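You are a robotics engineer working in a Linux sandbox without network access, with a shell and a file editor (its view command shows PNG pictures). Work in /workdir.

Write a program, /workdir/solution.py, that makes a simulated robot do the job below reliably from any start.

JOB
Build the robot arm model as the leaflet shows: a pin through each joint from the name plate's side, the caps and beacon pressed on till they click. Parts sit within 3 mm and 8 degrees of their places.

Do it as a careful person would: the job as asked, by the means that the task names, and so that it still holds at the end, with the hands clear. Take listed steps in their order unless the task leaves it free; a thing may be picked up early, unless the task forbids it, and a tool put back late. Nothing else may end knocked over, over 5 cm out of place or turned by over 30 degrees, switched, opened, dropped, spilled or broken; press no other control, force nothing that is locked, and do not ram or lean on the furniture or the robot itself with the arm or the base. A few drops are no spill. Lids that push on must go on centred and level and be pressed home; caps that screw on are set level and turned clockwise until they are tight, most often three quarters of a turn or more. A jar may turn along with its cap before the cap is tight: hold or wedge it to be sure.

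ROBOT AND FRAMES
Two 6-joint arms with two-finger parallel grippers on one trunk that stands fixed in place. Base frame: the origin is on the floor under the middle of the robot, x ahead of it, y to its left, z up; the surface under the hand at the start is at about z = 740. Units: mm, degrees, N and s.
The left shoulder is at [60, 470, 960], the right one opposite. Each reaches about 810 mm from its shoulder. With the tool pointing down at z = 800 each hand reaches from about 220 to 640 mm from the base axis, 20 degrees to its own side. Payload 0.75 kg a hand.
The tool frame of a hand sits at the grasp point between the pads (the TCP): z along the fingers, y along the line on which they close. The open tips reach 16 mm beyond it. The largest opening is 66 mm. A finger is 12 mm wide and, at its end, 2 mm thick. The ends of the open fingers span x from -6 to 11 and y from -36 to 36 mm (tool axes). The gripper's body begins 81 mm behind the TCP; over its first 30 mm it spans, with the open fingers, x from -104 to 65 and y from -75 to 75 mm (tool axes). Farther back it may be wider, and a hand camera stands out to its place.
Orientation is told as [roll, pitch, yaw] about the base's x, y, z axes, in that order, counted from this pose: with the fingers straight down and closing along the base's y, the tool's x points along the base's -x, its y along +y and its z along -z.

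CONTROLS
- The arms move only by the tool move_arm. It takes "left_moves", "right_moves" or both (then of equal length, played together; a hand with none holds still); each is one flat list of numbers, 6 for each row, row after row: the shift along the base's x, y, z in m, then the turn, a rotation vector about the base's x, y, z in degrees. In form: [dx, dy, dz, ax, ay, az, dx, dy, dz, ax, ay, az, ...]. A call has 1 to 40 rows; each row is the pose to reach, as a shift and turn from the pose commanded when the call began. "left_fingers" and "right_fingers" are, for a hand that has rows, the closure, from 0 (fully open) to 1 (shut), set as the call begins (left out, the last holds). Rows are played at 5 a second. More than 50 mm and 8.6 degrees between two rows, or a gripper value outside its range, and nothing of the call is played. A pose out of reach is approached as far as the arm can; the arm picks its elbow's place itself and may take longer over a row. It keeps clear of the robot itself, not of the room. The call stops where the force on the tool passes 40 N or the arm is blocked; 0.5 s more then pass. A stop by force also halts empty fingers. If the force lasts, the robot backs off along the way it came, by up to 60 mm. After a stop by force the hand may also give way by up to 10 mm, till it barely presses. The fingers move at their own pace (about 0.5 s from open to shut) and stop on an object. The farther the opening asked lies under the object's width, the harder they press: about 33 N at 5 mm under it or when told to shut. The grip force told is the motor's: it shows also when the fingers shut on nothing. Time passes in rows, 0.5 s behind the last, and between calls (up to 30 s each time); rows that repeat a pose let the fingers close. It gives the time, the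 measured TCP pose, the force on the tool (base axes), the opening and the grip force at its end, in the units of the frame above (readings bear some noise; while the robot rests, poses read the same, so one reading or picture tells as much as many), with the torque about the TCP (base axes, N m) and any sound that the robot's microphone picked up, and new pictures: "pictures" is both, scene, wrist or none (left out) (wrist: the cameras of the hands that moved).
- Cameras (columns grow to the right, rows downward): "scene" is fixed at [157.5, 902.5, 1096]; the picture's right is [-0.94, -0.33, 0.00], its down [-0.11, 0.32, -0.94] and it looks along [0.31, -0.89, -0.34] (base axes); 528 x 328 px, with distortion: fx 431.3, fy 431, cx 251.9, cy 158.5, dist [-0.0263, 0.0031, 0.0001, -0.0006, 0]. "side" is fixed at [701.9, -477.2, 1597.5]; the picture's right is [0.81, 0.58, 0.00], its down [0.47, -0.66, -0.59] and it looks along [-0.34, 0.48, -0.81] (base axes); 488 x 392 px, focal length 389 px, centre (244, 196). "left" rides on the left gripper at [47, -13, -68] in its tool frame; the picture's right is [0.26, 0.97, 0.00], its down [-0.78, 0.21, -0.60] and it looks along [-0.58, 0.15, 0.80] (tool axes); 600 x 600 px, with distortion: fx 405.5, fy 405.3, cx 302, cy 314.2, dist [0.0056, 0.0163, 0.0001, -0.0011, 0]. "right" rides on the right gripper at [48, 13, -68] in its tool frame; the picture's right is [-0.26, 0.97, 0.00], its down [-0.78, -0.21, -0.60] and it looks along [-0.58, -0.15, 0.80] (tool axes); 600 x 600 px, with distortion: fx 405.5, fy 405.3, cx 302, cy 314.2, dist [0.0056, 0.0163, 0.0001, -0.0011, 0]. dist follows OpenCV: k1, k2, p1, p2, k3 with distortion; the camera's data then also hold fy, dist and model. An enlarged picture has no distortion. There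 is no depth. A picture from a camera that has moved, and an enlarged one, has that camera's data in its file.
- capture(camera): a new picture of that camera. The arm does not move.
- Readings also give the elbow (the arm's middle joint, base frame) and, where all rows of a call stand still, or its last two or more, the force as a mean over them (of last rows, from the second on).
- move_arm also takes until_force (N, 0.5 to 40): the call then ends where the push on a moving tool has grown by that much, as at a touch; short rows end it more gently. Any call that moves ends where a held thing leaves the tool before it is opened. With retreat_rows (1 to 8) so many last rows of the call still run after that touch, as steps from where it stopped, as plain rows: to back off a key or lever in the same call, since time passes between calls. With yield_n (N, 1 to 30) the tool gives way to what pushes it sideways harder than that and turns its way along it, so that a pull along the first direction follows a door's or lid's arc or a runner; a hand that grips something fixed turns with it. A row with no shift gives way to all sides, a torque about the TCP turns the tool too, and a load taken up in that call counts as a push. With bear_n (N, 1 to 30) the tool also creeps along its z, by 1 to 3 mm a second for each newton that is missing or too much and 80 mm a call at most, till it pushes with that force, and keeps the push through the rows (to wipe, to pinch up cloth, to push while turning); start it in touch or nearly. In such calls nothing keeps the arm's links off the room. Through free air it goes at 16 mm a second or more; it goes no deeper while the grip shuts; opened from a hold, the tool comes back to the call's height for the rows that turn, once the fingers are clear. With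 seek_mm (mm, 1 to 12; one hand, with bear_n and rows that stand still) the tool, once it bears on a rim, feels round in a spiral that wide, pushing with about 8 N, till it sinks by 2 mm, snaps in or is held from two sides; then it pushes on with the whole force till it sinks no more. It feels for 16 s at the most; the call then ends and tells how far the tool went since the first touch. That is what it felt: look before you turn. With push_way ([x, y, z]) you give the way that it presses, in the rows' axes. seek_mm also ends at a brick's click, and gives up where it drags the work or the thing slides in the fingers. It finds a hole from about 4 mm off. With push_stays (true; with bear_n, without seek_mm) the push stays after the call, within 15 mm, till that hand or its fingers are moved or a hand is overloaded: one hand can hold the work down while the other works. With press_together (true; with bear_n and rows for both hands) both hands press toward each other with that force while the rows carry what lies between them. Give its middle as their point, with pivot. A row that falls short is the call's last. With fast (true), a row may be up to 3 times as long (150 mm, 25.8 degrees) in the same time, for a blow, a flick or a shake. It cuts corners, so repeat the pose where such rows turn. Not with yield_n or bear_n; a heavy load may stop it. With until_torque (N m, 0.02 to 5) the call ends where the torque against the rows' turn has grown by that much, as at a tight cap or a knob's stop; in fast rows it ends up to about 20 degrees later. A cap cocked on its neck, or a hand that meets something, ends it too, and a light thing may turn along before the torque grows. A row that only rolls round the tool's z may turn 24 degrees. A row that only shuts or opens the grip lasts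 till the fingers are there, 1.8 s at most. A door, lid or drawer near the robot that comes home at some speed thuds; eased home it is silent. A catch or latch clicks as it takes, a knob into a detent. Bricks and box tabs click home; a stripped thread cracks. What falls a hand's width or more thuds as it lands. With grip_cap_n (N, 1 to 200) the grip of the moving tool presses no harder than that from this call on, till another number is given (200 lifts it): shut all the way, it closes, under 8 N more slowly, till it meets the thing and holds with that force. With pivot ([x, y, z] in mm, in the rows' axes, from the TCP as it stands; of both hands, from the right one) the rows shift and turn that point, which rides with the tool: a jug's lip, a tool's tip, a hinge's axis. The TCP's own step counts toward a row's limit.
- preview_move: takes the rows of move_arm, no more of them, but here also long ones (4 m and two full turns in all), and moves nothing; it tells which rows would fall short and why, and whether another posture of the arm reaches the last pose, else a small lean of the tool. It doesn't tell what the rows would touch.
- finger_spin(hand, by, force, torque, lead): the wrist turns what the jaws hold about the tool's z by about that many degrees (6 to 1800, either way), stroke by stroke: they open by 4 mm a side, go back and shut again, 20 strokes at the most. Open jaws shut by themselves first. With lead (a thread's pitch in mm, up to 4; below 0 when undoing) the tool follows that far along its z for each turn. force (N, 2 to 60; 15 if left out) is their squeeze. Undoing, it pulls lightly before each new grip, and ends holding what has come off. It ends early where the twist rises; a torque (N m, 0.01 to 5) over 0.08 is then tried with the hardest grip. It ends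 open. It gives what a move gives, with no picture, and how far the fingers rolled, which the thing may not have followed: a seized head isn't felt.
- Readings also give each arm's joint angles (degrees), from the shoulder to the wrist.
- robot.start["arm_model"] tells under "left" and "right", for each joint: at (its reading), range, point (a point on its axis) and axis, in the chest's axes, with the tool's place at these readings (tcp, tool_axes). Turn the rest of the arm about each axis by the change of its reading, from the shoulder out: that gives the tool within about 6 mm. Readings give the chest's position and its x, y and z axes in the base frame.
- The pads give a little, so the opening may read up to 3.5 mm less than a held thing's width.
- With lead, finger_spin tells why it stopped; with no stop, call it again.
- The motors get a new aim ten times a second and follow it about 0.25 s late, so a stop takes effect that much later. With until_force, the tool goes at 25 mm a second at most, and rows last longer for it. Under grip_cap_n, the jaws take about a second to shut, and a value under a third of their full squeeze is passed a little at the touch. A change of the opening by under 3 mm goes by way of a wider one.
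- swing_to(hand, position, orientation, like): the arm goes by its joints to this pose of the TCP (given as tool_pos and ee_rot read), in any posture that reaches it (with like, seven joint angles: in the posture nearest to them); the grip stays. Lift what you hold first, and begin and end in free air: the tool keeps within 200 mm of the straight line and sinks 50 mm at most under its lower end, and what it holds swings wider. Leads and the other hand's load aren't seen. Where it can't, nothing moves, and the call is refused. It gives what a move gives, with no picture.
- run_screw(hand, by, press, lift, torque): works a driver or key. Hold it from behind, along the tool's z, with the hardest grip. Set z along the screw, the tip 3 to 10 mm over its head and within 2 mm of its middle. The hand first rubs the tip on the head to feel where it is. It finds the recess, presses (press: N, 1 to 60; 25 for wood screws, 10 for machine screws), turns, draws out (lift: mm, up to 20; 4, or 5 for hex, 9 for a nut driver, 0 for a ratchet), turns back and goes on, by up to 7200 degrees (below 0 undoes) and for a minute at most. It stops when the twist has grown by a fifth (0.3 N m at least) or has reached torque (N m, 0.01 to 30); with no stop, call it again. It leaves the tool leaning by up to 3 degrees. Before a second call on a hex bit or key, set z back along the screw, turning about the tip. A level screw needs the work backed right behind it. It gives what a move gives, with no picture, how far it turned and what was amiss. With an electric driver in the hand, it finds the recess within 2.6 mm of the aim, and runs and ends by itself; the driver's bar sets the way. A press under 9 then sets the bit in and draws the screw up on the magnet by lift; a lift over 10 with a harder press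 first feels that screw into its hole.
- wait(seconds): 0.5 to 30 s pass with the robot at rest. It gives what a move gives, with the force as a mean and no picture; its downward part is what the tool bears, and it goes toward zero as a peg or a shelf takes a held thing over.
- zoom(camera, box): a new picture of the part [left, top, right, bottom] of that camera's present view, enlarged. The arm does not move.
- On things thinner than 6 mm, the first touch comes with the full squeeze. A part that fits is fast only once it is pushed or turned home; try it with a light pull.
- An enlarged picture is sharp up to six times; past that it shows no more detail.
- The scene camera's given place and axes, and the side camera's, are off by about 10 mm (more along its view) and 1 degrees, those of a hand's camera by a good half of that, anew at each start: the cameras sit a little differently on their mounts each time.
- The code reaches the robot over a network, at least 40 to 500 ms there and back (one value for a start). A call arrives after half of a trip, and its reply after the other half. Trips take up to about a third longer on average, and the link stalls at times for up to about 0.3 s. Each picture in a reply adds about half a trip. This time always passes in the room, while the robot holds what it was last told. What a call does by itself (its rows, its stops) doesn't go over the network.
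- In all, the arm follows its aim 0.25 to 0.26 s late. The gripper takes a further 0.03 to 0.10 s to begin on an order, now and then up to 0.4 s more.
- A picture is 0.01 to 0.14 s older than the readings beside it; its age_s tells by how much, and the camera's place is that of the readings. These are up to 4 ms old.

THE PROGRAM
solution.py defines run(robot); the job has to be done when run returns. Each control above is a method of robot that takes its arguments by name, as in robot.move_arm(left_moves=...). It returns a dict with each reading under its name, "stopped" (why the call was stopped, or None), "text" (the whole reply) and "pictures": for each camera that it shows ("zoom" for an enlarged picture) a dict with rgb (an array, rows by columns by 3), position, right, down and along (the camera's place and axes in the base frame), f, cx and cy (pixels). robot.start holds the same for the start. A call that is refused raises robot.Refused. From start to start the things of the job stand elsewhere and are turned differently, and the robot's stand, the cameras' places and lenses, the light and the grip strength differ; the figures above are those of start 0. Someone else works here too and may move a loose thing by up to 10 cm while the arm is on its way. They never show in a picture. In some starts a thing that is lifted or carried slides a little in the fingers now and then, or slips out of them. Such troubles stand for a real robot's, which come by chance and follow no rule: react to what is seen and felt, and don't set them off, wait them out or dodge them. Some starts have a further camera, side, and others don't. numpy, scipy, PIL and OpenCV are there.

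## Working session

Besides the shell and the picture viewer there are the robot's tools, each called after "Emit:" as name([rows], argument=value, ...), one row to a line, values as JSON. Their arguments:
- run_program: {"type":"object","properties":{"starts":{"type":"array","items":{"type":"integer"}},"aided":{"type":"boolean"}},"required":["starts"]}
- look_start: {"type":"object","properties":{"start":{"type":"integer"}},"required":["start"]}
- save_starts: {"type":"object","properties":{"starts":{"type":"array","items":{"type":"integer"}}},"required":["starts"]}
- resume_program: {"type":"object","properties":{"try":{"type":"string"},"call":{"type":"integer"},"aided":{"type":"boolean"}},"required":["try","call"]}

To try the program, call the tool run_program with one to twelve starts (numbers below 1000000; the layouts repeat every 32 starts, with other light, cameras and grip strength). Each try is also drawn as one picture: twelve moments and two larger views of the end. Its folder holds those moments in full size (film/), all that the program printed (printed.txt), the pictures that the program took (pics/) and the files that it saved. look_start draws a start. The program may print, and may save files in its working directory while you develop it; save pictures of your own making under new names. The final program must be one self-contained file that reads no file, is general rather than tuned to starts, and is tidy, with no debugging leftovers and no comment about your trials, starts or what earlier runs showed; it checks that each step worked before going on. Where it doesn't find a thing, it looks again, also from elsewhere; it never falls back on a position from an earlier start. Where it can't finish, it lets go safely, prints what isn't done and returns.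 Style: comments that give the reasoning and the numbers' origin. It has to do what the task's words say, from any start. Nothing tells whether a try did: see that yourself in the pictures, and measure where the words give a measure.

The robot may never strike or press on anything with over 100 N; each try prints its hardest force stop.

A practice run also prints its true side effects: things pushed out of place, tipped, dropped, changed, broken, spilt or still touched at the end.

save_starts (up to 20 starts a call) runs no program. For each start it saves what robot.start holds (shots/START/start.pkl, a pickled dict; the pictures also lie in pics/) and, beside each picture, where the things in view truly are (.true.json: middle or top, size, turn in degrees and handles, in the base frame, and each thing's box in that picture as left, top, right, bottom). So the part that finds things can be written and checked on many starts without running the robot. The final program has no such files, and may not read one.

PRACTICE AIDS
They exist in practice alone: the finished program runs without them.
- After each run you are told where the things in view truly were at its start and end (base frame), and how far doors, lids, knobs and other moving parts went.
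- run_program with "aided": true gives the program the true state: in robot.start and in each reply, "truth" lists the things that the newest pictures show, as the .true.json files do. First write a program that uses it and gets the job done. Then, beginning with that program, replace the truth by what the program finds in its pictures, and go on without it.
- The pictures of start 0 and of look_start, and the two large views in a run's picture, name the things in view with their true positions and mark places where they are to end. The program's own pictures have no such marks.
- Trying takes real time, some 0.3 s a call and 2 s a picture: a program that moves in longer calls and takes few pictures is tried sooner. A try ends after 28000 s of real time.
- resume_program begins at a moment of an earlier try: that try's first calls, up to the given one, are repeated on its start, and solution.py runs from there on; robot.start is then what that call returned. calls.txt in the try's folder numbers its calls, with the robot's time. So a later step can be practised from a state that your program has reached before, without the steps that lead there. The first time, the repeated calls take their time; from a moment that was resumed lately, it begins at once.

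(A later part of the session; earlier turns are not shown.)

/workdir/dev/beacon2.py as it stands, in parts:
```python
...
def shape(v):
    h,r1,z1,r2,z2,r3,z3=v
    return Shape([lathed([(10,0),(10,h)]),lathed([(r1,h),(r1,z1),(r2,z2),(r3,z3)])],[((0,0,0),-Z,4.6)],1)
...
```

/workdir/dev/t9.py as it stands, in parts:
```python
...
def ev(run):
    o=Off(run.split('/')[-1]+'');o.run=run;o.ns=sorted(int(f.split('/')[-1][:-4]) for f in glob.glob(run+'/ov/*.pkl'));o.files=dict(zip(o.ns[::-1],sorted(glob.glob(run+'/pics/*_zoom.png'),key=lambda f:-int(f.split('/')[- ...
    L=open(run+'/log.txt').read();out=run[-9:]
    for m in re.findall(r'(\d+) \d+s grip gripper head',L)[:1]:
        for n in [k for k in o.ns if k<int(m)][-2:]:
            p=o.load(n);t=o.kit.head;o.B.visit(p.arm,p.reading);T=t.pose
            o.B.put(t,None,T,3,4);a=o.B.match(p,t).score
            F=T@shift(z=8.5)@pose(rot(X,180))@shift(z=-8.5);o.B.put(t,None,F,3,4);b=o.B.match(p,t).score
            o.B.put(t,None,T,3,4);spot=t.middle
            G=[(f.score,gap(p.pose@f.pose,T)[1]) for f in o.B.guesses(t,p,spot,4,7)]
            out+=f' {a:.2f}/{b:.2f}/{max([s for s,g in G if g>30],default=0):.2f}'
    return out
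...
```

Emit:
run_program(starts=[240,241,242,243,244,245,246,247,248,249,250,251])

```text
start 240: the program ran to its end; ended at 1577 s after 751 calls; force stops 0; side effects: none; picture: runs/051_start240/film.png
truly, at the start (base frame, mm): model base middle [491.0, -31.0, 760.0], turned -76.0 degrees; pale green base ring middle [687.0, 295.0, 745.0], turned -166.0 degrees; green shoulder middle [627.0, 102.0, 769.0], turned 69.0 degrees; model motor middle [360.0, -32.0, 754.0], turned 41.0 degrees; cream upper arm middle [379.0, 399.0, 747.0], turned 91.0 degrees; green forearm middle [562.0, 303.0, 765.0], turned 123.0 degrees; steel counterweight middle [637.0, -43.0, 747.0], turned -175.0 degrees; cream gripper head middle [647.0, -43.0, 756.0], turned -106.0 degrees; orange finger middle [485.0, 138.0, 774.0], turned -90.0 degrees; orange finger middle [538.0, 138.0, 774.0], turned -90.0 degrees; black joint pin middle [414.0, -242.0, 757.0], turned -79.0 degrees; black joint pin middle [424.0, -289.0, 757.0], turned -79.0 degrees; black joint pin middle [433.0, -336.0, 757.0], turned -79.0 degrees; yellow cube middle [625.0, -207.0, 751.0], turned -27.0 degrees; green name plate middle [468.0, -384.0, 761.0], turned 11.0 degrees; blue pin cap middle [470.0, -231.0, 757.0], turned -79.0 degrees
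truly, at the end (base frame, mm): model base middle [374.0, -20.0, 760.0], turned -101.0 degrees; pale green base ring middle [388.0, 13.0, 759.0], turned 106.0 degrees; green shoulder middle [391.0, 27.0, 793.0], turned -100.0 degrees; model motor middle [395.0, 53.0, 795.0], turned 3.0 degrees; cream upper arm middle [390.0, 21.0, 850.0], turned 80.0 degrees; green forearm middle [387.0, 6.0, 895.0], turned -100.0 degrees; steel counterweight middle [398.0, 65.0, 921.0], turned -137.0 degrees; cream gripper head middle [373.0, -79.0, 889.0], turned -100.0 degrees; orange finger middle [372.0, -85.0, 882.0], turned -100.0 degrees; orange finger middle [368.0, -107.0, 880.0], turned -100.0 degrees; black joint pin middle [376.0, -56.0, 887.0], turned -100.0 degrees; black joint pin middle [390.0, 30.0, 896.0], turned -100.0 degrees; black joint pin middle [387.0, 13.0, 803.0], turned -100.0 degrees; yellow cube middle [367.0, -94.0, 765.0], turned 169.0 degrees; green name plate middle [329.0, -39.0, 769.0], turned 79.0 degrees; blue pin cap middle [396.0, -59.0, 887.0], turned -100.0 degrees
The model is built.

start 241: the program ran to its end; ended at 1745 s after 741 calls; force stops 0; side effects: none; picture: runs/051_start241/film.png
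truly, at the start (base frame, mm): model base middle [579.0, -10.0, 760.0], turned -142.0 degrees; pale green base ring middle [668.0, 290.0, 745.0], turned -127.0 degrees; green shoulder middle [385.0, -84.0, 769.0], turned -113.0 degrees; model motor middle [646.0, -292.0, 754.0], turned -45.0 degrees; cream upper arm middle [310.0, 264.0, 747.0], turned 52.0 degrees; green forearm middle [647.0, 244.0, 756.0], turned 45.0 degrees; steel counterweight middle [599.0, -222.0, 747.0], turned -125.0 degrees; cream gripper head middle [479.0, 222.0, 759.0], turned -109.0 degrees; orange finger middle [485.0, 138.0, 774.0], turned -90.0 degrees; orange finger middle [538.0, 138.0, 774.0], turned -90.0 degrees; black joint pin middle [420.0, -229.0, 757.0], turned -85.0 degrees; black joint pin middle [425.0, -277.0, 757.0], turned -85.0 degrees; black joint pin middle [429.0, -325.0, 757.0], turned -85.0 degrees; yellow cube middle [471.0, -144.0, 751.0], turned 61.0 degrees; green name plate middle [459.0, -377.0, 761.0], turned 5.0 degrees; blue pin cap middle [477.0, -224.0, 757.0], turned -85.0 degrees
truly, at the end (base frame, mm): model base middle [379.0, -15.0, 760.0], turned -103.0 degrees; pale green base ring middle [395.0, 17.0, 759.0], turned -105.0 degrees; green shoulder middle [397.0, 30.0, 793.0], turned -102.0 degrees; model motor middle [403.0, 56.0, 795.0], turned 67.0 degrees; cream upper arm middle [396.0, 25.0, 850.0], turned 78.0 degrees; green forearm middle [393.0, 10.0, 895.0], turned -102.0 degrees; steel counterweight middle [406.0, 69.0, 921.0], turned -12.0 degrees; cream gripper head middle [376.0, -74.0, 889.0], turned -102.0 degrees; orange finger middle [375.0, -81.0, 882.0], turned -102.0 degrees; orange finger middle [370.0, -103.0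, 880.0], turned -102.0 degrees; black joint pin middle [380.0, -52.0, 887.0], turned -102.0 degrees; black joint pin middle [397.0, 34.0, 896.0], turned -102.0 degrees; black joint pin middle [393.0, 17.0, 803.0], turned -102.0 degrees; yellow cube middle [370.0, -89.0, 765.0], turned 167.0 degrees; green name plate middle [336.0, -33.0, 769.0], turned -103.0 degrees; blue pin cap middle [400.0, -56.0, 887.0], turned -102.0 degrees
The model is built.

start 242: the program ran to its end; ended at 1729 s after 706 calls; force stops 0; side effects: none; picture: runs/051_start242/film.png
truly, at the start (base frame, mm): model base middle [500.0, -30.0, 760.0], turned -87.0 degrees; pale green base ring middle [679.0, 273.0, 745.0], turned -140.0 degrees; green shoulder middle [624.0, 172.0, 769.0], turned 7.0 degrees; model motor middle [696.0, -308.0, 754.0], turned 156.0 degrees; cream upper arm middle [487.0, 324.0, 753.0], turned -2.0 degrees; green forearm middle [702.0, 366.0, 761.0], turned 12.0 degrees; steel counterweight middle [608.0, 0.0, 747.0], turned -63.0 degrees; cream gripper head middle [377.0, 67.0, 753.0], turned 70.0 degrees; orange finger middle [459.0, 150.0, 774.0], turned -93.0 degrees; orange finger middle [512.0, 147.0, 774.0], turned -93.0 degrees; black joint pin middle [509.0, -200.0, 757.0], turned -92.0 degrees; black joint pin middle [508.0, -248.0, 757.0], turned -92.0 degrees; black joint pin middle [506.0, -296.0, 757.0], turned -92.0 degrees; yellow cube middle [393.0, -195.0, 751.0], turned 129.0 degrees; green name plate middle [529.0, -351.0, 761.0], turned -2.0 degrees; blue pin cap middle [566.0, -202.0, 757.0], turned -92.0 degrees
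truly, at the end (base frame, mm): model base middle [383.0, -19.0, 760.0], turned -100.0 degrees; pale green base ring middle [397.0, 13.0, 759.0], turned 128.0 degrees; green shoulder middle [399.0, 28.0, 793.0], turned -99.0 degrees; model motor middle [403.0, 54.0, 795.0], turned -139.0 degrees; cream upper arm middle [398.0, 22.0, 850.0], turned -99.0 degrees; green forearm middle [396.0, 7.0, 895.0], turned -99.0 degrees; steel counterweight middle [405.0, 67.0, 921.0], turned -9.0 degrees; cream gripper head middle [383.0, -78.0, 889.0], turned -99.0 degrees; orange finger middle [382.0, -85.0, 882.0], turned -99.0 degrees; orange finger middle [378.0, -106.0, 880.0], turned -99.0 degrees; black joint pin middle [385.0, -55.0, 887.0], turned -99.0 degrees; black joint pin middle [399.0, 31.0, 896.0], turned -99.0 degrees; black joint pin middle [395.0, 14.0, 803.0], turned -99.0 degrees; yellow cube middle [378.0, -93.0, 765.0], turned -100.0 degrees; green name plate middle [340.0, -39.0, 769.0], turned 80.0 degrees; blue pin cap middle [405.0, -58.0, 887.0], turned -99.0 degrees
The model is built.

start 243: the program ran to its end; ended at 1593 s after 773 calls; force stops 0; side effects: none; picture: runs/051_start243/film.png
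truly, at the start (base frame, mm): model base middle [435.0, -41.0, 760.0], turned -6.0 degrees; pale green base ring middle [640.0, 190.0, 745.0], turned -122.0 degrees; green shoulder middle [595.0, -189.0, 769.0], turned 91.0 degrees; model motor middle [717.0, -366.0, 754.0], turned -148.0 degrees; cream upper arm middle [651.0, 303.0, 747.0], turned -47.0 degrees; green forearm middle [401.0, 363.0, 761.0], turned 4.0 degrees; steel counterweight middle [674.0, -509.0, 747.0], turned -95.0 degrees; cream gripper head middle [711.0, 167.0, 753.0], turned 22.0 degrees; orange finger middle [471.0, 75.0, 774.0], turned -90.0 degrees; orange finger middle [524.0, 75.0, 774.0], turned -90.0 degrees; black joint pin middle [416.0, -198.0, 757.0], turned -97.0 degrees; black joint pin middle [410.0, -246.0, 757.0], turned -97.0 degrees; black joint pin middle [404.0, -293.0, 757.0], turned -97.0 degrees; yellow cube middle [668.0, -145.0, 751.0], turned 175.0 degrees; green name plate middle [421.0, -350.0, 761.0], turned -7.0 degrees; blue pin cap middle [472.0, -205.0, 757.0], turned -97.0 degrees
truly, at the end (base frame, mm): model base middle [369.0, -49.0, 760.0], turned -112.0 degrees; pale green base ring middle [389.0, -19.0, 759.0], turned -175.0 degrees; green shoulder middle [394.0, -6.0, 793.0], turned -111.0 degrees; model motor middle [404.0, 19.0, 795.0], turned -97.0 degrees; cream upper arm middle [392.0, -11.0, 850.0], turned 69.0 degrees; green forearm middle [387.0, -25.0, 895.0], turned -111.0 degrees; steel counterweight middle [408.0, 31.0, 921.0], turned 40.0 degrees; cream gripper head middle [356.0, -106.0, 889.0], turned -111.0 degrees; orange finger middle [354.0, -112.0, 882.0], turned -111.0 degrees; orange finger middle [346.0, -133.0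, 880.0], turned 69.0 degrees; black joint pin middle [364.0, -84.0, 887.0], turned -111.0 degrees; black joint pin middle [394.0, -2.0, 896.0], turned -111.0 degrees; black joint pin middle [388.0, -19.0, 803.0], turned -111.0 degrees; yellow cube middle [348.0, -120.0, 765.0], turned -22.0 degrees; green name plate middle [323.0, -60.0, 769.0], turned -112.0 degrees; blue pin cap middle [383.0, -91.0, 887.0], turned -111.0 degrees
The model is built.

start 244: the program ran to its end; ended at 1724 s after 733 calls; force stops 0; side effects: none; picture: runs/051_start244/film.png
truly, at the start (base frame, mm): model base middle [346.0, -78.0, 760.0], turned 175.0 degrees; pale green base ring middle [687.0, 355.0, 745.0], turned -17.0 degrees; green shoulder middle [630.0, 108.0, 769.0], turned -119.0 degrees; model motor middle [577.0, -475.0, 754.0], turned 25.0 degrees; cream upper arm middle [637.0, 228.0, 747.0], turned 172.0 degrees; green forearm middle [382.0, 209.0, 763.0], turned 9.0 degrees; steel counterweight middle [641.0, -279.0, 747.0], turned -174.0 degrees; cream gripper head middle [372.0, 77.0, 753.0], turned -89.0 degrees; orange finger middle [476.0, 116.0, 774.0], turned -91.0 degrees; orange finger middle [529.0, 115.0, 774.0], turned -91.0 degrees; black joint pin middle [361.0, -269.0, 757.0], turned -62.0 degrees; black joint pin middle [383.0, -312.0, 757.0], turned -62.0 degrees; black joint pin middle [406.0, -354.0, 757.0], turned -62.0 degrees; yellow cube middle [558.0, -62.0, 751.0], turned -144.0 degrees; green name plate middle [452.0, -391.0, 761.0], turned 28.0 degrees; blue pin cap middle [411.0, -243.0, 757.0], turned -62.0 degrees
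truly, at the end (base frame, mm): model base middle [368.0, -31.0, 760.0], turned -104.0 degrees; pale green base ring middle [384.0, 1.0, 759.0], turned 44.0 degrees; green shoulder middle [387.0, 15.0, 793.0], turned -103.0 degrees; model motor middle [393.0, 41.0, 795.0], turned 80.0 degrees; cream upper arm middle [386.0, 10.0, 850.0], turned 77.0 degrees; green forearm middle [383.0, -6.0, 895.0], turned -103.0 degrees; steel counterweight middle [396.0, 54.0, 921.0], turned -152.0 degrees; cream gripper head middle [364.0, -90.0, 889.0], turned -103.0 degrees; orange finger middle [362.0, -96.0, 882.0], turned -103.0 degrees; orange finger middle [357.0, -118.0, 880.0], turned -103.0 degrees; black joint pin middle [367.0, -67.0, 887.0], turned -103.0 degrees; black joint pin middle [387.0, 18.0, 896.0], turned -103.0 degrees; black joint pin middle [383.0, 1.0, 803.0], turned -103.0 degrees; yellow cube middle [357.0, -105.0, 765.0], turned -14.0 degrees; green name plate middle [324.0, -48.0, 769.0], turned 76.0 degrees; blue pin cap middle [387.0, -71.0, 887.0], turned -103.0 degrees
The model is built.

start 245: the program ran to its end; ended at 1739 s after 726 calls; force stops 0; side effects: none; picture: runs/051_start245/film.png
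truly, at the start (base frame, mm): model base middle [409.0, 9.0, 760.0], turned 13.0 degrees; pale green base ring middle [651.0, 288.0, 745.0], turned 145.0 degrees; green shoulder middle [620.0, -2.0, 769.0], turned 22.0 degrees; model motor middle [483.0, -140.0, 754.0], turned 59.0 degrees; cream upper arm middle [637.0, 103.0, 747.0], turned 158.0 degrees; green forearm middle [295.0, 250.0, 761.0], turned 81.0 degrees; steel counterweight middle [569.0, -187.0, 747.0], turned 43.0 degrees; cream gripper head middle [634.0, 208.0, 753.0], turned 10.0 degrees; orange finger middle [475.0, 162.0, 774.0], turned -88.0 degrees; orange finger middle [528.0, 163.0, 774.0], turned -88.0 degrees; black joint pin middle [431.0, -222.0, 757.0], turned -83.0 degrees; black joint pin middle [437.0, -270.0, 757.0], turned -83.0 degrees; black joint pin middle [443.0, -317.0, 757.0], turned -83.0 degrees; yellow cube middle [634.0, -243.0, 751.0], turned 7.0 degrees; green name plate middle [474.0, -368.0, 761.0], turned 7.0 degrees; blue pin cap middle [487.0, -215.0, 757.0], turned -83.0 degrees
truly, at the end (base frame, mm): model base middle [378.0, -15.0, 760.0], turned -99.0 degrees; pale green base ring middle [391.0, 19.0, 759.0], turned 50.0 degrees; green shoulder middle [394.0, 33.0, 793.0], turned -99.0 degrees; model motor middle [398.0, 60.0, 795.0], turned -17.0 degrees; cream upper arm middle [393.0, 28.0, 850.0], turned -99.0 degrees; green forearm middle [391.0, 12.0, 895.0], turned -99.0 degrees; steel counterweight middle [400.0, 72.0, 921.0], turned 32.0 degrees; cream gripper head middle [378.0, -73.0, 889.0], turned -99.0 degrees; orange finger middle [377.0, -80.0, 882.0], turned -99.0 degrees; orange finger middle [374.0, -101.0, 880.0], turned -99.0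 degrees; black joint pin middle [381.0, -50.0, 887.0], turned -99.0 degrees; black joint pin middle [394.0, 36.0, 896.0], turned -99.0 degrees; black joint pin middle [390.0, 19.0, 803.0], turned -99.0 degrees; yellow cube middle [375.0, -89.0, 765.0], turned -9.0 degrees; green name plate middle [336.0, -35.0, 769.0], turned -99.0 degrees; blue pin cap middle [401.0, -53.0, 887.0], turned -99.0 degrees
The model is built.

start 246: the program ran to its end; ended at 1492 s after 694 calls; force stops 0; side effects: none; picture: runs/051_start246/film.png
truly, at the start (base frame, mm): model base middle [443.0, -66.0, 760.0], turned -174.0 degrees; pale green base ring middle [705.0, 380.0, 745.0], turned 76.0 degrees; green shoulder middle [624.0, -9.0, 769.0], turned 37.0 degrees; model motor middle [725.0, -278.0, 754.0], turned -167.0 degrees; cream upper arm middle [443.0, 423.0, 747.0], turned 82.0 degrees; green forearm middle [297.0, 189.0, 755.0], turned -138.0 degrees; steel counterweight middle [465.0, -466.0, 747.0], turned 177.0 degrees; cream gripper head middle [620.0, 160.0, 753.0], turned -53.0 degrees; orange finger middle [442.0, 116.0, 774.0], turned -69.0 degrees; orange finger middle [491.0, 135.0, 774.0], turned -69.0 degrees; black joint pin middle [482.0, -223.0, 757.0], turned -117.0 degrees; black joint pin middle [460.0, -266.0, 757.0], turned -117.0 degrees; black joint pin middle [438.0, -309.0, 757.0], turned -117.0 degrees; yellow cube middle [588.0, -465.0, 751.0], turned 31.0 degrees; green name plate middle [436.0, -368.0, 761.0], turned -27.0 degrees; blue pin cap middle [532.0, -249.0, 757.0], turned -117.0 degrees
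truly, at the end (base frame, mm): model base middle [379.0, -50.0, 760.0], turned -101.0 degrees; pale green base ring middle [393.0, -17.0, 759.0], turned -19.0 degrees; green shoulder middle [396.0, -3.0, 793.0], turned -100.0 degrees; model motor middle [401.0, 23.0, 795.0], turned -98.0 degrees; cream upper arm middle [395.0, -8.0, 850.0], turned 80.0 degrees; green forearm middle [393.0, -23.0, 895.0], turned -100.0 degrees; steel counterweight middle [403.0, 36.0, 921.0], turned 130.0 degrees; cream gripper head middle [379.0, -108.0, 889.0], turned -100.0 degrees; orange finger middle [378.0, -115.0, 882.0], turned -100.0 degrees; orange finger middle [374.0, -136.0, 880.0], turned 81.0 degrees; black joint pin middle [382.0, -85.0, 887.0], turned -100.0 degrees; black joint pin middle [396.0, 1.0, 896.0], turned -100.0 degrees; black joint pin middle [392.0, -17.0, 803.0], turned -99.0 degrees; yellow cube middle [373.0, -124.0, 765.0], turned 79.0 degrees; green name plate middle [337.0, -69.0, 769.0], turned -100.0 degrees; blue pin cap middle [402.0, -89.0, 887.0], turned -100.0 degrees
The model is built.

start 247: the program ran to its end; ended at 1413 s after 676 calls; force stops 0; side effects: none; picture: runs/051_start247/film.png
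truly, at the start (base frame, mm): model base middle [359.0, -51.0, 760.0], turned -40.0 degrees; pale green base ring middle [626.0, 242.0, 745.0], turned -91.0 degrees; green shoulder middle [632.0, 130.0, 769.0], turned 176.0 degrees; model motor middle [583.0, 35.0, 754.0], turned 154.0 degrees; cream upper arm middle [566.0, 411.0, 747.0], turned -56.0 degrees; green forearm middle [379.0, 288.0, 765.0], turned -158.0 degrees; steel counterweight middle [656.0, -380.0, 747.0], turned -178.0 degrees; cream gripper head middle [366.0, 168.0, 753.0], turned -180.0 degrees; orange finger middle [476.0, 128.0, 774.0], turned -88.0 degrees; orange finger middle [529.0, 130.0, 774.0], turned -88.0 degrees; black joint pin middle [383.0, -236.0, 757.0], turned -87.0 degrees; black joint pin middle [385.0, -284.0, 757.0], turned -87.0 degrees; black joint pin middle [387.0, -332.0, 757.0], turned -87.0 degrees; yellow cube middle [532.0, 20.0, 751.0], turned -124.0 degrees; green name plate middle [414.0, -385.0, 761.0], turned 3.0 degrees; blue pin cap middle [440.0, -233.0, 757.0], turned -87.0 degrees
truly, at the end (base frame, mm): model base middle [366.0, -25.0, 760.0], turned -100.0 degrees; pale green base ring middle [380.0, 7.0, 759.0], turned 128.0 degrees; green shoulder middle [382.0, 22.0, 793.0], turned -99.0 degrees; model motor middle [386.0, 48.0, 795.0], turned 52.0 degrees; cream upper arm middle [381.0, 16.0, 850.0], turned -99.0 degrees; green forearm middle [379.0, 1.0, 895.0], turned -99.0 degrees; steel counterweight middle [388.0, 60.0, 921.0], turned -170.0 degrees; cream gripper head middle [366.0, -84.0, 889.0], turned -99.0 degrees; orange finger middle [365.0, -90.0, 882.0], turned -99.0 degrees; orange finger middle [361.0, -113.0, 880.0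], turned -99.0 degrees; black joint pin middle [368.0, -61.0, 887.0], turned -99.0 degrees; black joint pin middle [382.0, 25.0, 896.0], turned -99.0 degrees; black joint pin middle [378.0, 8.0, 803.0], turned -99.0 degrees; yellow cube middle [362.0, -100.0, 765.0], turned -10.0 degrees; green name plate middle [324.0, -45.0, 769.0], turned -100.0 degrees; blue pin cap middle [388.0, -64.0, 887.0], turned -99.0 degrees
The model is built.

start 248: the program ran to its end; ended at 1392 s after 671 calls; force stops 0; side effects: none; picture: runs/051_start248/film.png
truly, at the start (base frame, mm): model base middle [571.0, -5.0, 760.0], turned -151.0 degrees; pale green base ring middle [689.0, 341.0, 745.0], turned -155.0 degrees; green shoulder middle [617.0, 205.0, 769.0], turned -82.0 degrees; model motor middle [332.0, -108.0, 754.0], turned -90.0 degrees; cream upper arm middle [481.0, 309.0, 753.0], turned 143.0 degrees; green forearm middle [382.0, 34.0, 761.0], turned -111.0 degrees; steel counterweight middle [536.0, -421.0, 747.0], turned -129.0 degrees; cream gripper head middle [539.0, 390.0, 756.0], turned 104.0 degrees; orange finger middle [480.0, 168.0, 774.0], turned -92.0 degrees; orange finger middle [533.0, 166.0, 774.0], turned -92.0 degrees; black joint pin middle [470.0, -172.0, 757.0], turned -78.0 degrees; black joint pin middle [480.0, -219.0, 757.0], turned -78.0 degrees; black joint pin middle [490.0, -266.0, 757.0], turned -78.0 degrees; yellow cube middle [734.0, -342.0, 751.0], turned -84.0 degrees; green name plate middle [525.0, -314.0, 761.0], turned 12.0 degrees; blue pin cap middle [525.0, -160.0, 757.0], turned -78.0 degrees
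truly, at the end (base frame, mm): model base middle [379.0, 12.0, 760.0], turned -104.0 degrees; pale green base ring middle [395.0, 44.0, 759.0], turned 166.0 degrees; green shoulder middle [398.0, 58.0, 793.0], turned -103.0 degrees; model motor middle [404.0, 84.0, 795.0], turned -102.0 degrees; cream upper arm middle [397.0, 53.0, 850.0], turned -103.0 degrees; green forearm middle [394.0, 38.0, 895.0], turned -103.0 degrees; steel counterweight middle [407.0, 97.0, 921.0], turned 60.0 degrees; cream gripper head middle [374.0, -46.0, 889.0], turned -103.0 degrees; orange finger middle [373.0, -53.0, 882.0], turned -103.0 degrees; orange finger middle [368.0, -74.0, 880.0], turned -103.0 degrees; black joint pin middle [379.0, -24.0, 887.0], turned -103.0 degrees; black joint pin middle [398.0, 62.0, 896.0], turned -103.0 degrees; black joint pin middle [393.0, 45.0, 803.0], turned -103.0 degrees; yellow cube middle [369.0, -61.0, 765.0], turned -104.0 degrees; green name plate middle [336.0, -4.0, 769.0], turned -104.0 degrees; blue pin cap middle [399.0, -28.0, 887.0], turned -103.0 degrees
The model is built.

start 249: the program ran to its end; ended at 1507 s after 722 calls; force stops 0; side effects: none; picture: runs/051_start249/film.png
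truly, at the start (base frame, mm): model base middle [412.0, -75.0, 760.0], turned 9.0 degrees; pale green base ring middle [328.0, 344.0, 745.0], turned -86.0 degrees; green shoulder middle [632.0, 352.0, 769.0], turned -90.0 degrees; model motor middle [669.0, -343.0, 754.0], turned 177.0 degrees; cream upper arm middle [532.0, 392.0, 747.0], turned -41.0 degrees; green forearm middle [583.0, -71.0, 761.0], turned 74.0 degrees; steel counterweight middle [504.0, -181.0, 747.0], turned 97.0 degrees; cream gripper head middle [596.0, 104.0, 753.0], turned -127.0 degrees; orange finger middle [472.0, 134.0, 774.0], turned -90.0 degrees; orange finger middle [525.0, 134.0, 774.0], turned -90.0 degrees; black joint pin middle [373.0, -212.0, 757.0], turned -119.0 degrees; black joint pin middle [350.0, -254.0, 757.0], turned -119.0 degrees; black joint pin middle [327.0, -296.0, 757.0], turned -119.0 degrees; yellow cube middle [621.0, -413.0, 751.0], turned -128.0 degrees; green name plate middle [323.0, -355.0, 761.0], turned -29.0 degrees; blue pin cap middle [423.0, -239.0, 757.0], turned -119.0 degrees
truly, at the end (base frame, mm): model base middle [367.0, -19.0, 760.0], turned -100.0 degrees; pale green base ring middle [380.0, 15.0, 759.0], turned 8.0 degrees; green shoulder middle [383.0, 28.0, 793.0], turned -99.0 degrees; model motor middle [387.0, 54.0, 795.0], turned -84.0 degrees; cream upper arm middle [382.0, 23.0, 850.0], turned -99.0 degrees; green forearm middle [380.0, 8.0, 895.0], turned -99.0 degrees; steel counterweight middle [389.0, 67.0, 921.0], turned 86.0 degrees; cream gripper head middle [366.0, -78.0, 889.0], turned -99.0 degrees; orange finger middle [365.0, -84.0, 882.0], turned -99.0 degrees; orange finger middle [362.0, -106.0, 880.0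], turned -99.0 degrees; black joint pin middle [369.0, -55.0, 887.0], turned -99.0 degrees; black joint pin middle [383.0, 32.0, 896.0], turned -99.0 degrees; black joint pin middle [379.0, 14.0, 803.0], turned -99.0 degrees; yellow cube middle [362.0, -93.0, 765.0], turned 170.0 degrees; green name plate middle [325.0, -39.0, 769.0], turned 80.0 degrees; blue pin cap middle [389.0, -58.0, 887.0], turned -99.0 degrees
The model is built.

start 250: the program ran to its end; ended at 1595 s after 762 calls; force stops 0; side effects: none; picture: runs/051_start250/film.png
truly, at the start (base frame, mm): model base middle [571.0, -119.0, 760.0], turned -32.0 degrees; pale green base ring middle [707.0, 224.0, 745.0], turned -66.0 degrees; green shoulder middle [667.0, 88.0, 769.0], turned 95.0 degrees; model motor middle [631.0, -360.0, 754.0], turned 82.0 degrees; cream upper arm middle [359.0, 191.0, 747.0], turned 84.0 degrees; green forearm middle [373.0, -54.0, 761.0], turned -149.0 degrees; steel counterweight middle [634.0, -488.0, 747.0], turned 180.0 degrees; cream gripper head middle [535.0, 209.0, 759.0], turned 26.0 degrees; orange finger middle [535.0, 88.0, 774.0], turned -90.0 degrees; orange finger middle [588.0, 88.0, 774.0], turned -90.0 degrees; black joint pin middle [494.0, -273.0, 757.0], turned -89.0 degrees; black joint pin middle [495.0, -321.0, 757.0], turned -89.0 degrees; black joint pin middle [496.0, -369.0, 757.0], turned -89.0 degrees; yellow cube middle [599.0, 30.0, 751.0], turned -174.0 degrees; green name plate middle [522.0, -422.0, 761.0], turned 1.0 degrees; blue pin cap middle [550.0, -272.0, 757.0], turned -89.0 degrees
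truly, at the end (base frame, mm): model base middle [365.0, -11.0, 760.0], turned -99.0 degrees; pale green base ring middle [379.0, 22.0, 759.0], turned -10.0 degrees; green shoulder middle [380.0, 36.0, 793.0], turned -98.0 degrees; model motor middle [384.0, 62.0, 795.0], turned -149.0 degrees; cream upper arm middle [380.0, 31.0, 850.0], turned -98.0 degrees; green forearm middle [378.0, 15.0, 895.0], turned -98.0 degrees; steel counterweight middle [386.0, 75.0, 921.0], turned -21.0 degrees; cream gripper head middle [366.0, -70.0, 889.0], turned -98.0 degrees; orange finger middle [366.0, -77.0, 882.0], turned -98.0 degrees; orange finger middle [363.0, -99.0, 880.0], turned -98.0 degrees; black joint pin middle [368.0, -47.0, 887.0], turned -98.0 degrees; black joint pin middle [380.0, 40.0, 896.0], turned -98.0 degrees; black joint pin middle [377.0, 22.0, 803.0], turned -98.0 degrees; yellow cube middle [362.0, -86.0, 765.0], turned -99.0 degrees; green name plate middle [324.0, -32.0, 769.0], turned 81.0 degrees; blue pin cap middle [388.0, -50.0, 887.0], turned -98.0 degrees
The model is built.

start 251: the program ran to its end; ended at 1434 s after 672 calls; force stops 0; side effects: none; picture: runs/051_start251/film.png
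truly, at the start (base frame, mm): model base middle [495.0, -6.0, 760.0], turned -163.0 degrees; pale green base ring middle [478.0, 461.0, 745.0], turned 94.0 degrees; green shoulder middle [756.0, 291.0, 769.0], turned 90.0 degrees; model motor middle [635.0, -225.0, 754.0], turned -96.0 degrees; cream upper arm middle [290.0, 263.0, 747.0], turned 23.0 degrees; green forearm middle [536.0, 207.0, 764.0], turned 16.0 degrees; steel counterweight middle [725.0, -415.0, 747.0], turned -157.0 degrees; cream gripper head middle [544.0, 383.0, 760.0], turned -141.0 degrees; orange finger middle [485.0, 138.0, 774.0], turned -90.0 degrees; orange finger middle [538.0, 138.0, 774.0], turned -90.0 degrees; black joint pin middle [462.0, -206.0, 757.0], turned -73.0 degrees; black joint pin middle [475.0, -252.0, 757.0], turned -73.0 degrees; black joint pin middle [489.0, -298.0, 757.0], turned -73.0 degrees; yellow cube middle [645.0, -118.0, 751.0], turned 63.0 degrees; green name plate middle [528.0, -343.0, 761.0], turned 17.0 degrees; blue pin cap middle [516.0, -190.0, 757.0], turned -73.0 degrees
truly, at the end (base frame, mm): model base middle [371.0, -18.0, 760.0], turned -102.0 degrees; pale green base ring middle [386.0, 15.0, 759.0], turned -51.0 degrees; green shoulder middle [388.0, 28.0, 793.0], turned -101.0 degrees; model motor middle [393.0, 54.0, 795.0], turned -69.0 degrees; cream upper arm middle [387.0, 23.0, 850.0], turned 79.0 degrees; green forearm middle [384.0, 8.0, 895.0], turned -101.0 degrees; steel counterweight middle [395.0, 67.0, 921.0], turned -62.0 degrees; cream gripper head middle [369.0, -77.0, 889.0], turned -101.0 degrees; orange finger middle [368.0, -84.0, 882.0], turned -100.0 degrees; orange finger middle [363.0, -105.0, 880.0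], turned -101.0 degrees; black joint pin middle [372.0, -54.0, 887.0], turned -101.0 degrees; black joint pin middle [388.0, 32.0, 896.0], turned -101.0 degrees; black joint pin middle [384.0, 14.0, 803.0], turned -101.0 degrees; yellow cube middle [363.0, -92.0, 765.0], turned 168.0 degrees; green name plate middle [327.0, -37.0, 769.0], turned 78.0 degrees; blue pin cap middle [392.0, -58.0, 887.0], turned -101.0 degrees
The model is built.
```

```bash
cd /workdir; cp solution.py dev/final_051.py.txt; ls runs/051_start243 runs/051_start243/film; ls runs/051_start243/pics | tail -12; tail -5 runs/051_start243/calls.txt | cut -c1-300; sed -n 120,243p src/b_parts.py
```

```text
runs/051_start243:
calls.txt
film
film.png
pics
printed.txt
solution.py

runs/051_start243/film:
00_0s.png
01_36s.png
02_110s.png
03_171s.png
04_251s.png
05_360s.png
06_570s.png
07_788s.png
08_973s.png
09_1150s.png
10_1423s.png
11_1593s.png
817_zoom.json
817_zoom.png
818_zoom.json
818_zoom.png
821_zoom.json
821_zoom.png
823_zoom.json
823_zoom.png
826_zoom.json
826_zoom.png
830_zoom.json
830_zoom.png
769 1583.2 s move_arm
770 1587.0 s move_arm
771 1587.1 s zoom
772 1589.0 s wait
773 1592.8 s move_arm
    def known(self):
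        return self.local is not None

    @property
    def pose(self):
        return self.parent.pose @ self.local if self.parent else self.local

    @property
    def chain(self):
        """Itself and all that carries it."""
        return [self] + (self.parent.chain if self.parent else [])

    @property
    def middle(self):
        return apply(self.pose, self.shape.middle)

    @property
    def goal(self):
        return self.mate.pose @ self.seat

    @property
    def short(self):
        """How far it is from its seat, along its way there."""
        return (inv(self.goal) @ self.pose)[2, 3]

    def lying(self, R, spot):
        """Its pose when it lies on the table, turned by R, with its middle over a spot."""
        x, y = np.asarray(spot)[:2] - (R @ self.shape.middle)[:2]
        return pose(R, (x, y, TABLE - (self.shape.corners @ R[2]).min()))

    def allow_any_rest(self):
        self.rests, self.falls = self.rests + tuple(turn_onto(up, Z) for up in self.falls), ()

    def twin_near(self, where, like):
        """Of the poses that are the same as `where` for this thing, the one turned most like `like`."""
        if self.round:
            return pose(turn_onto(like[:3, 2], where[:3, 2]) @ like[:3, :3], where[:3, 3])
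        return min(where @ self.twins, key=lambda T: gap(T, like)[1])


class Kit:
    """All things of the job, and the seats that the leaflet gives them."""

    def __init__(self):
        def drum(name, shape, colours, height, width, rests=(np.eye(3),), steady=1):
            return Thing(name, shape, colours, rests, (Z, 24), [((0, 0, height), Y, width, 0)], steady)

        flat, flipped, sides = np.eye(3), rot(X, 180), (rot(X, 90), rot(X, -90))
        self.base = Thing("base", base_shape(), ("slate",),
                          holds=[((0, 0, 32), X, 20, 0), ((0, 0, 32), Y, 20, 0)] + [((0, 0, 21), rot(Z, a) @ X, 48, 1) for a in (30, 60, 120, 150)])
        self.finger_tray = Thing("finger tray", finger_tray_shape(), ("grey",))
        self.pin_tray = Thing("pin tray", pin_tray_shape(), ("grey",))
        self.leaflet = Thing("leaflet", leaflet_shape(), ("paper",))

        self.ring = drum("ring", ring_shape(), ("mint",), 7.5, 58).goes_on(self.base, shift(z=14), 26)
        self.cube = Thing("cube", Shape([box(10.9, 10.9, (0.1, 21.9))], spacing=1), ("yellow",), twins=(Z, 4),
                          holds=[((0, 0, 16.5), Y, 22, 0)]).goes_on(self.base, shift(109.4, 0, 14), 6)
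        self.shoulder = Thing("shoulder", shoulder_shape(), ("green",),
                              holds=[((0, 0, 33), Y, 2 * CHEEK, 0), ((0, 0, 33), X, 34, 0)]
                              + [((0, 0, 11), rot(Z, a) @ Y, 54, 1.5) for a in (-40, -20, 20, 40)]).goes_on(self.base, shift(z=24), 16)
        socket = [((0, 0, 0), -Z, 4.6)]
        self.motor = drum("motor", Shape([lathed([(12.1, 0), (12.1, 24)]), domed(12, 24, 29, 1.8)], socket, 1), ("black", "steel"), 17, 24)
        self.motor.goes_on(self.shoulder, shift(-41, 0, 17), 12)
        beam = rot(Y, -15.6)
        self.upper_arm = Thing("upper arm", upper_arm_shape(), ("cream",), sides, (Y, 2),
                               [(beam @ (0, y, z), beam @ X, 20.2, z / 40) for y in (-2, 2) for z in (0, 20)]
                               + [((-10, y, 49), X, 22, 1.5) for y in (-2, 2)], 2)
        self.upper_arm.goes_on(self.shoulder, shift(-10, 0, 86), 35, (10, 0, -64))
        self.forearm = Thing("forearm", forearm_shape(), ("green",), (rot(Y, -10),) + sides,
                             holds=[((6, 0, 12), Y, 2 * CHEEK, 0), ((32, 0, 3), Y, 14, 0.5), ((38, 0, -1.4), rot(Y, 30.6) @ Z, 19, 1.5),
                                    ((88.1, 0, 3), X, 22, 4)], steady=3)
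        self.forearm.goes_on(self.upper_arm, shift(-10, 0, 46), 35, (0, 0, -17))
        self.weight = drum("counterweight", Shape([lathed([(10, 0), (10, 14)])], socket + [((0, 0, 14), Z, 4.6)], 1), ("steel",), 10.5, 20)
        self.weight.goes_on(self.forearm, shift(-37.1, 0, 15), 12)
        self.head = Thing("gripper head", head_shape(), ("cream",), (rot(Y, 18),) + sides + (flipped, flipped @ rot(Y, -11)),
                          holds=[((5, 0, 11), Y, 2 * CHEEK, 0), ((41, 0, 8.5), Y, 2 * CHEEK, 1), ((41, 0, 8.5), Z, 10.7, 1.5),
                                 ((0, 0, 21), X, 34, 3)], steady=4)
        self.head.goes_on(self.forearm, shift(88.1, 0, -4), 35, (0, 0, -17))
        finger = Shape([box(5.9, 11.9, (0, 9.9)), np.vstack([box(4, 7, (0, -39)), box(2, 4, (-47, -47))])], spacing=1)
        holds = [((x, 0, 7), Y, 24, abs(x)) for x in (-3, 0, 3)] + [((0, 0, 7), X, 12, 0), ((0, 0, -16), X, 8, 1), ((0, 0, -17), Y, 14, 1)]
        self.fingers = [Thing(name, finger, ("orange",), (rot(Y, 87),), (Z, 2), holds)
                        .goes_on(self.head, shift(x, 0, 13.9), 47, (0, 0, -47)) for name, x in (("inner finger", 30), ("outer finger", 52))]
        lamp = lathed([(9.9, 9.8), (9.9, 20.7), (8.3, 24.2), (3.7, 26.2)])
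        self.beacon = drum("beacon", Shape([lathed([(10, 0), (10, 9.8)]), lamp], socket, 1), ("red", "black"), 14, 20)
        self.beacon.goes_on(self.base, shift(-42, -40, 14), 9)
        sign = Shape([slab(rounded((-2.5, 2.5), (0, 30), 1.1), -30, 30)[:, [2, 0, 1]]])   # lettered on both faces
        self.name_plate = Thing("name plate", sign, ("green",), sides[1:], (Z, 2),
                                [((0, 0, 23), Y, 5, 0)] + [((0, y, 25), X, 60, abs(y)) for y in (-6.5, 0, 6.5)])
        self.name_plate.goes_on(self.base, shift(62.2, -46.1, 14), 8)

        pin = Shape([lathed([(11, 8), (11, 0)]), lathed([(4, 0), (4, -27), (3, -28)]),
                     lathed([(3, -28), (3, -33.5), (2, -35)])], spacing=1)
        cap = Shape([domed(11, 0, 11, 1.4)], [((0, 0, 0), -Z, 3.4)], 1)
        self.pins, self.caps = [], []
        for joint, outer, z in (("shoulder", self.shoulder, 40), ("elbow", self.forearm, 0), ("wrist", self.head, 0)):
            self.pins.append(drum(joint + " pin", pin, ("black",), 7, 22, (rot(X, 77),)))
            self.pins[-1].goes_on(outer, pose(rot(X, 90), (0, -CHEEK, z)), 35, (0, 0, -35))
            self.caps.append(drum(joint + " cap", cap, ("blue",), 7, 22, (flat, sides[0], flipped), 2))
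            self.caps[-1].holds.append(((0, 0, 9), Y, 22, 1))
            self.caps[-1].goes_on(outer, pose(rot(X, -90), (0, 28 - CHEEK, z - 0.3)), 7)   # a pin lies low in its hole

        # The faces of each part's hull that have its centre of mass over them.
        self.shoulder.falls = (-93, 25, -27), (-93, -25, -27), (27, 92, -29), (27, -92, -29), (59, 0, -81)
        self.upper_arm.falls, self.forearm.falls, self.motor.falls = [(98, 0, 20)], [(-11, 0, -99)], (X, -Z)
        self.weight.falls = self.head.falls = self.beacon.falls = [X]
        for part in self.pins + self.fingers:
            part.falls = -Z, (0, 99, 12) if part in self.fingers else X - Z   # a pin's head can also catch in a slot

        joints = list(zip(self.pins, self.caps))
        self.parts = [self.ring, self.cube, self.shoulder, self.motor, self.upper_arm, *joints[0], self.forearm, *joints[1],
                      self.weight, self.head, *joints[2], *self.fingers, self.beacon, self.name_plate]   # in the leaflet's order
        self.cap_of, self.pin_of = dict(joints), dict(zip(self.caps, self.pins))
        self.links = [self.shoulder, self.upper_arm, self.forearm, self.head]
        # For each part that gets locked in its seat, the part whose fitting does that.
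        self.locks = {self.ring: self.shoulder, **dict(zip(self.links, self.pins[:1] + self.pins)), **self.cap_of,
                      **{part: part for part in (*self.caps, self.beacon)}}
        self.things = [self.base, self.finger_tray, self.pin_tray, self.leaflet, *self.parts]
        # Where the trays keep their parts.
        self.cradles = {self.name_plate: (self.pin_tray, pose(rot(Z, 180), (24.5, -102, 6)))}
        for k in range(3):
            self.cradles[self.pins[k]] = (self.pin_tray, pose(rot(Y, -90), (-13.5, 48 * k - 48, 17)))
            self.cradles[self.caps[k]] = (self.pin_tray, pose(rot(Y, 90), (51.3, 48 * k - 48, 17)))
        for k in range(2):
            self.cradles[self.fingers[k]] = (self.finger_tray, pose(rot(Z, 90), (53 * k - 26.5, 0, 53)))
```

View /workdir/runs/051_start243/film.png

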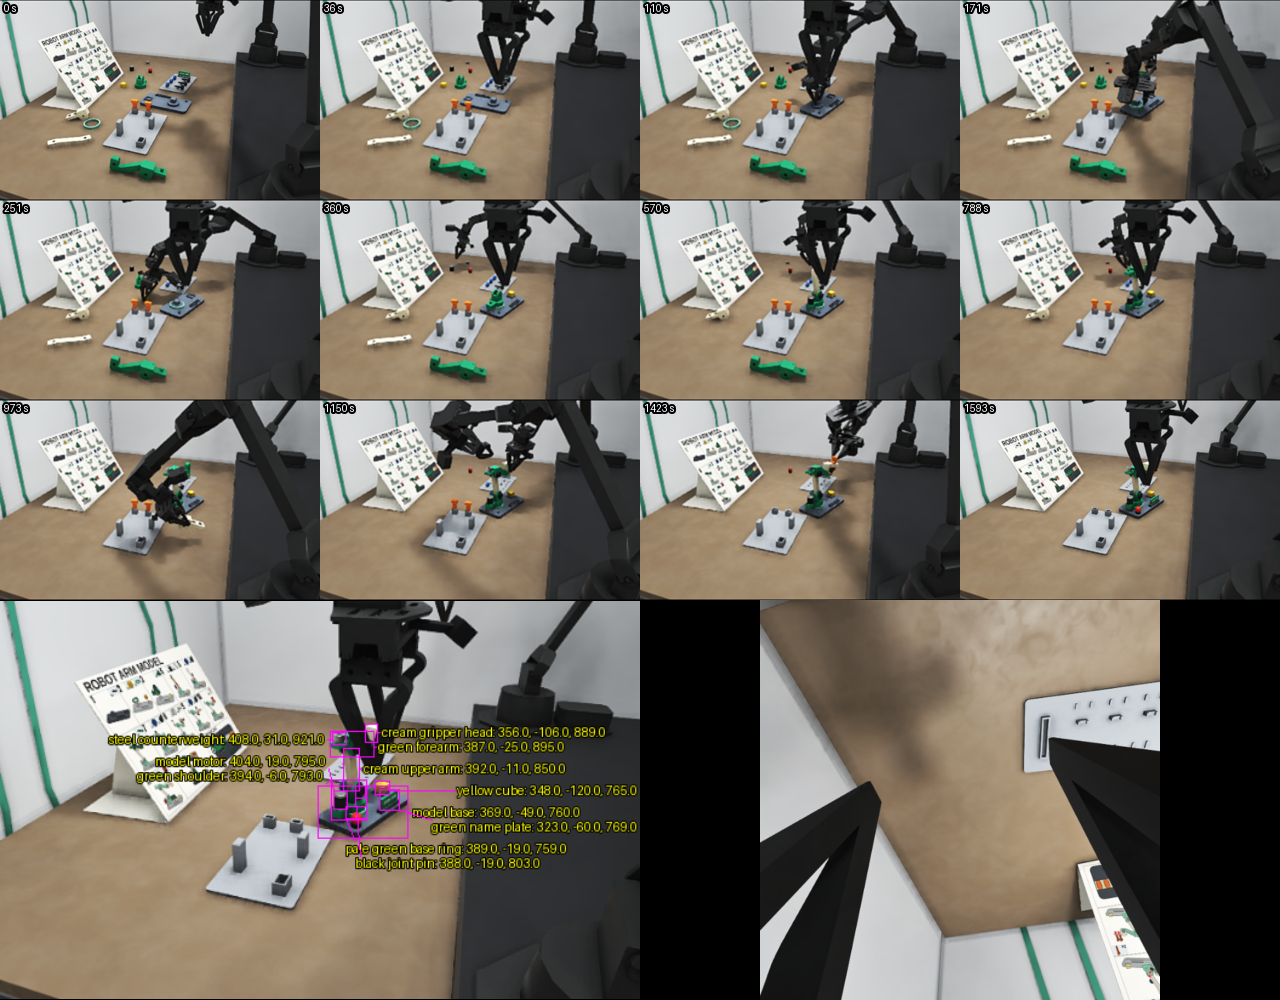

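```bash
cd /workdir && cat > dev/ends.py <<'EOF'
"""ends.py run [from to]: montage of the last four pictures of each try"""
import sys,glob,re,cv2,numpy as np
runs=sorted(glob.glob(f'/workdir/runs/{sys.argv[1]}_*'))
for k in range(0,len(runs),4):
    rows=[]
    for r in runs[k:k+4]:
        fs=sorted(glob.glob(r+'/pics/*_zoom.png'),key=lambda f:int(re.findall(r'(\d+)_zoom',f)[0]))[-4:]
        ims=[]
        for f in fs:
            im=cv2.imread(f);h=im.shape[0]
            im=cv2.resize(im[int(h*.05):int(h*.65),int(h*.2):int(h*.8)],(380,380),interpolation=cv2.INTER_AREA)
            cv2.putText(im,r[-3:],(4,18),0,.6,(0,255,255),2);ims.append(im)
        rows.append(np.hstack(ims))
    cv2.imwrite(f'/workdir/pics/ends_{sys.argv[1]}_{k//4}.png',np.vstack(rows))
EOF
python dev/ends.py 051; ls pics/ends*
```

```text
pics/ends_051_0.png
pics/ends_051_1.png
pics/ends_051_2.png
```

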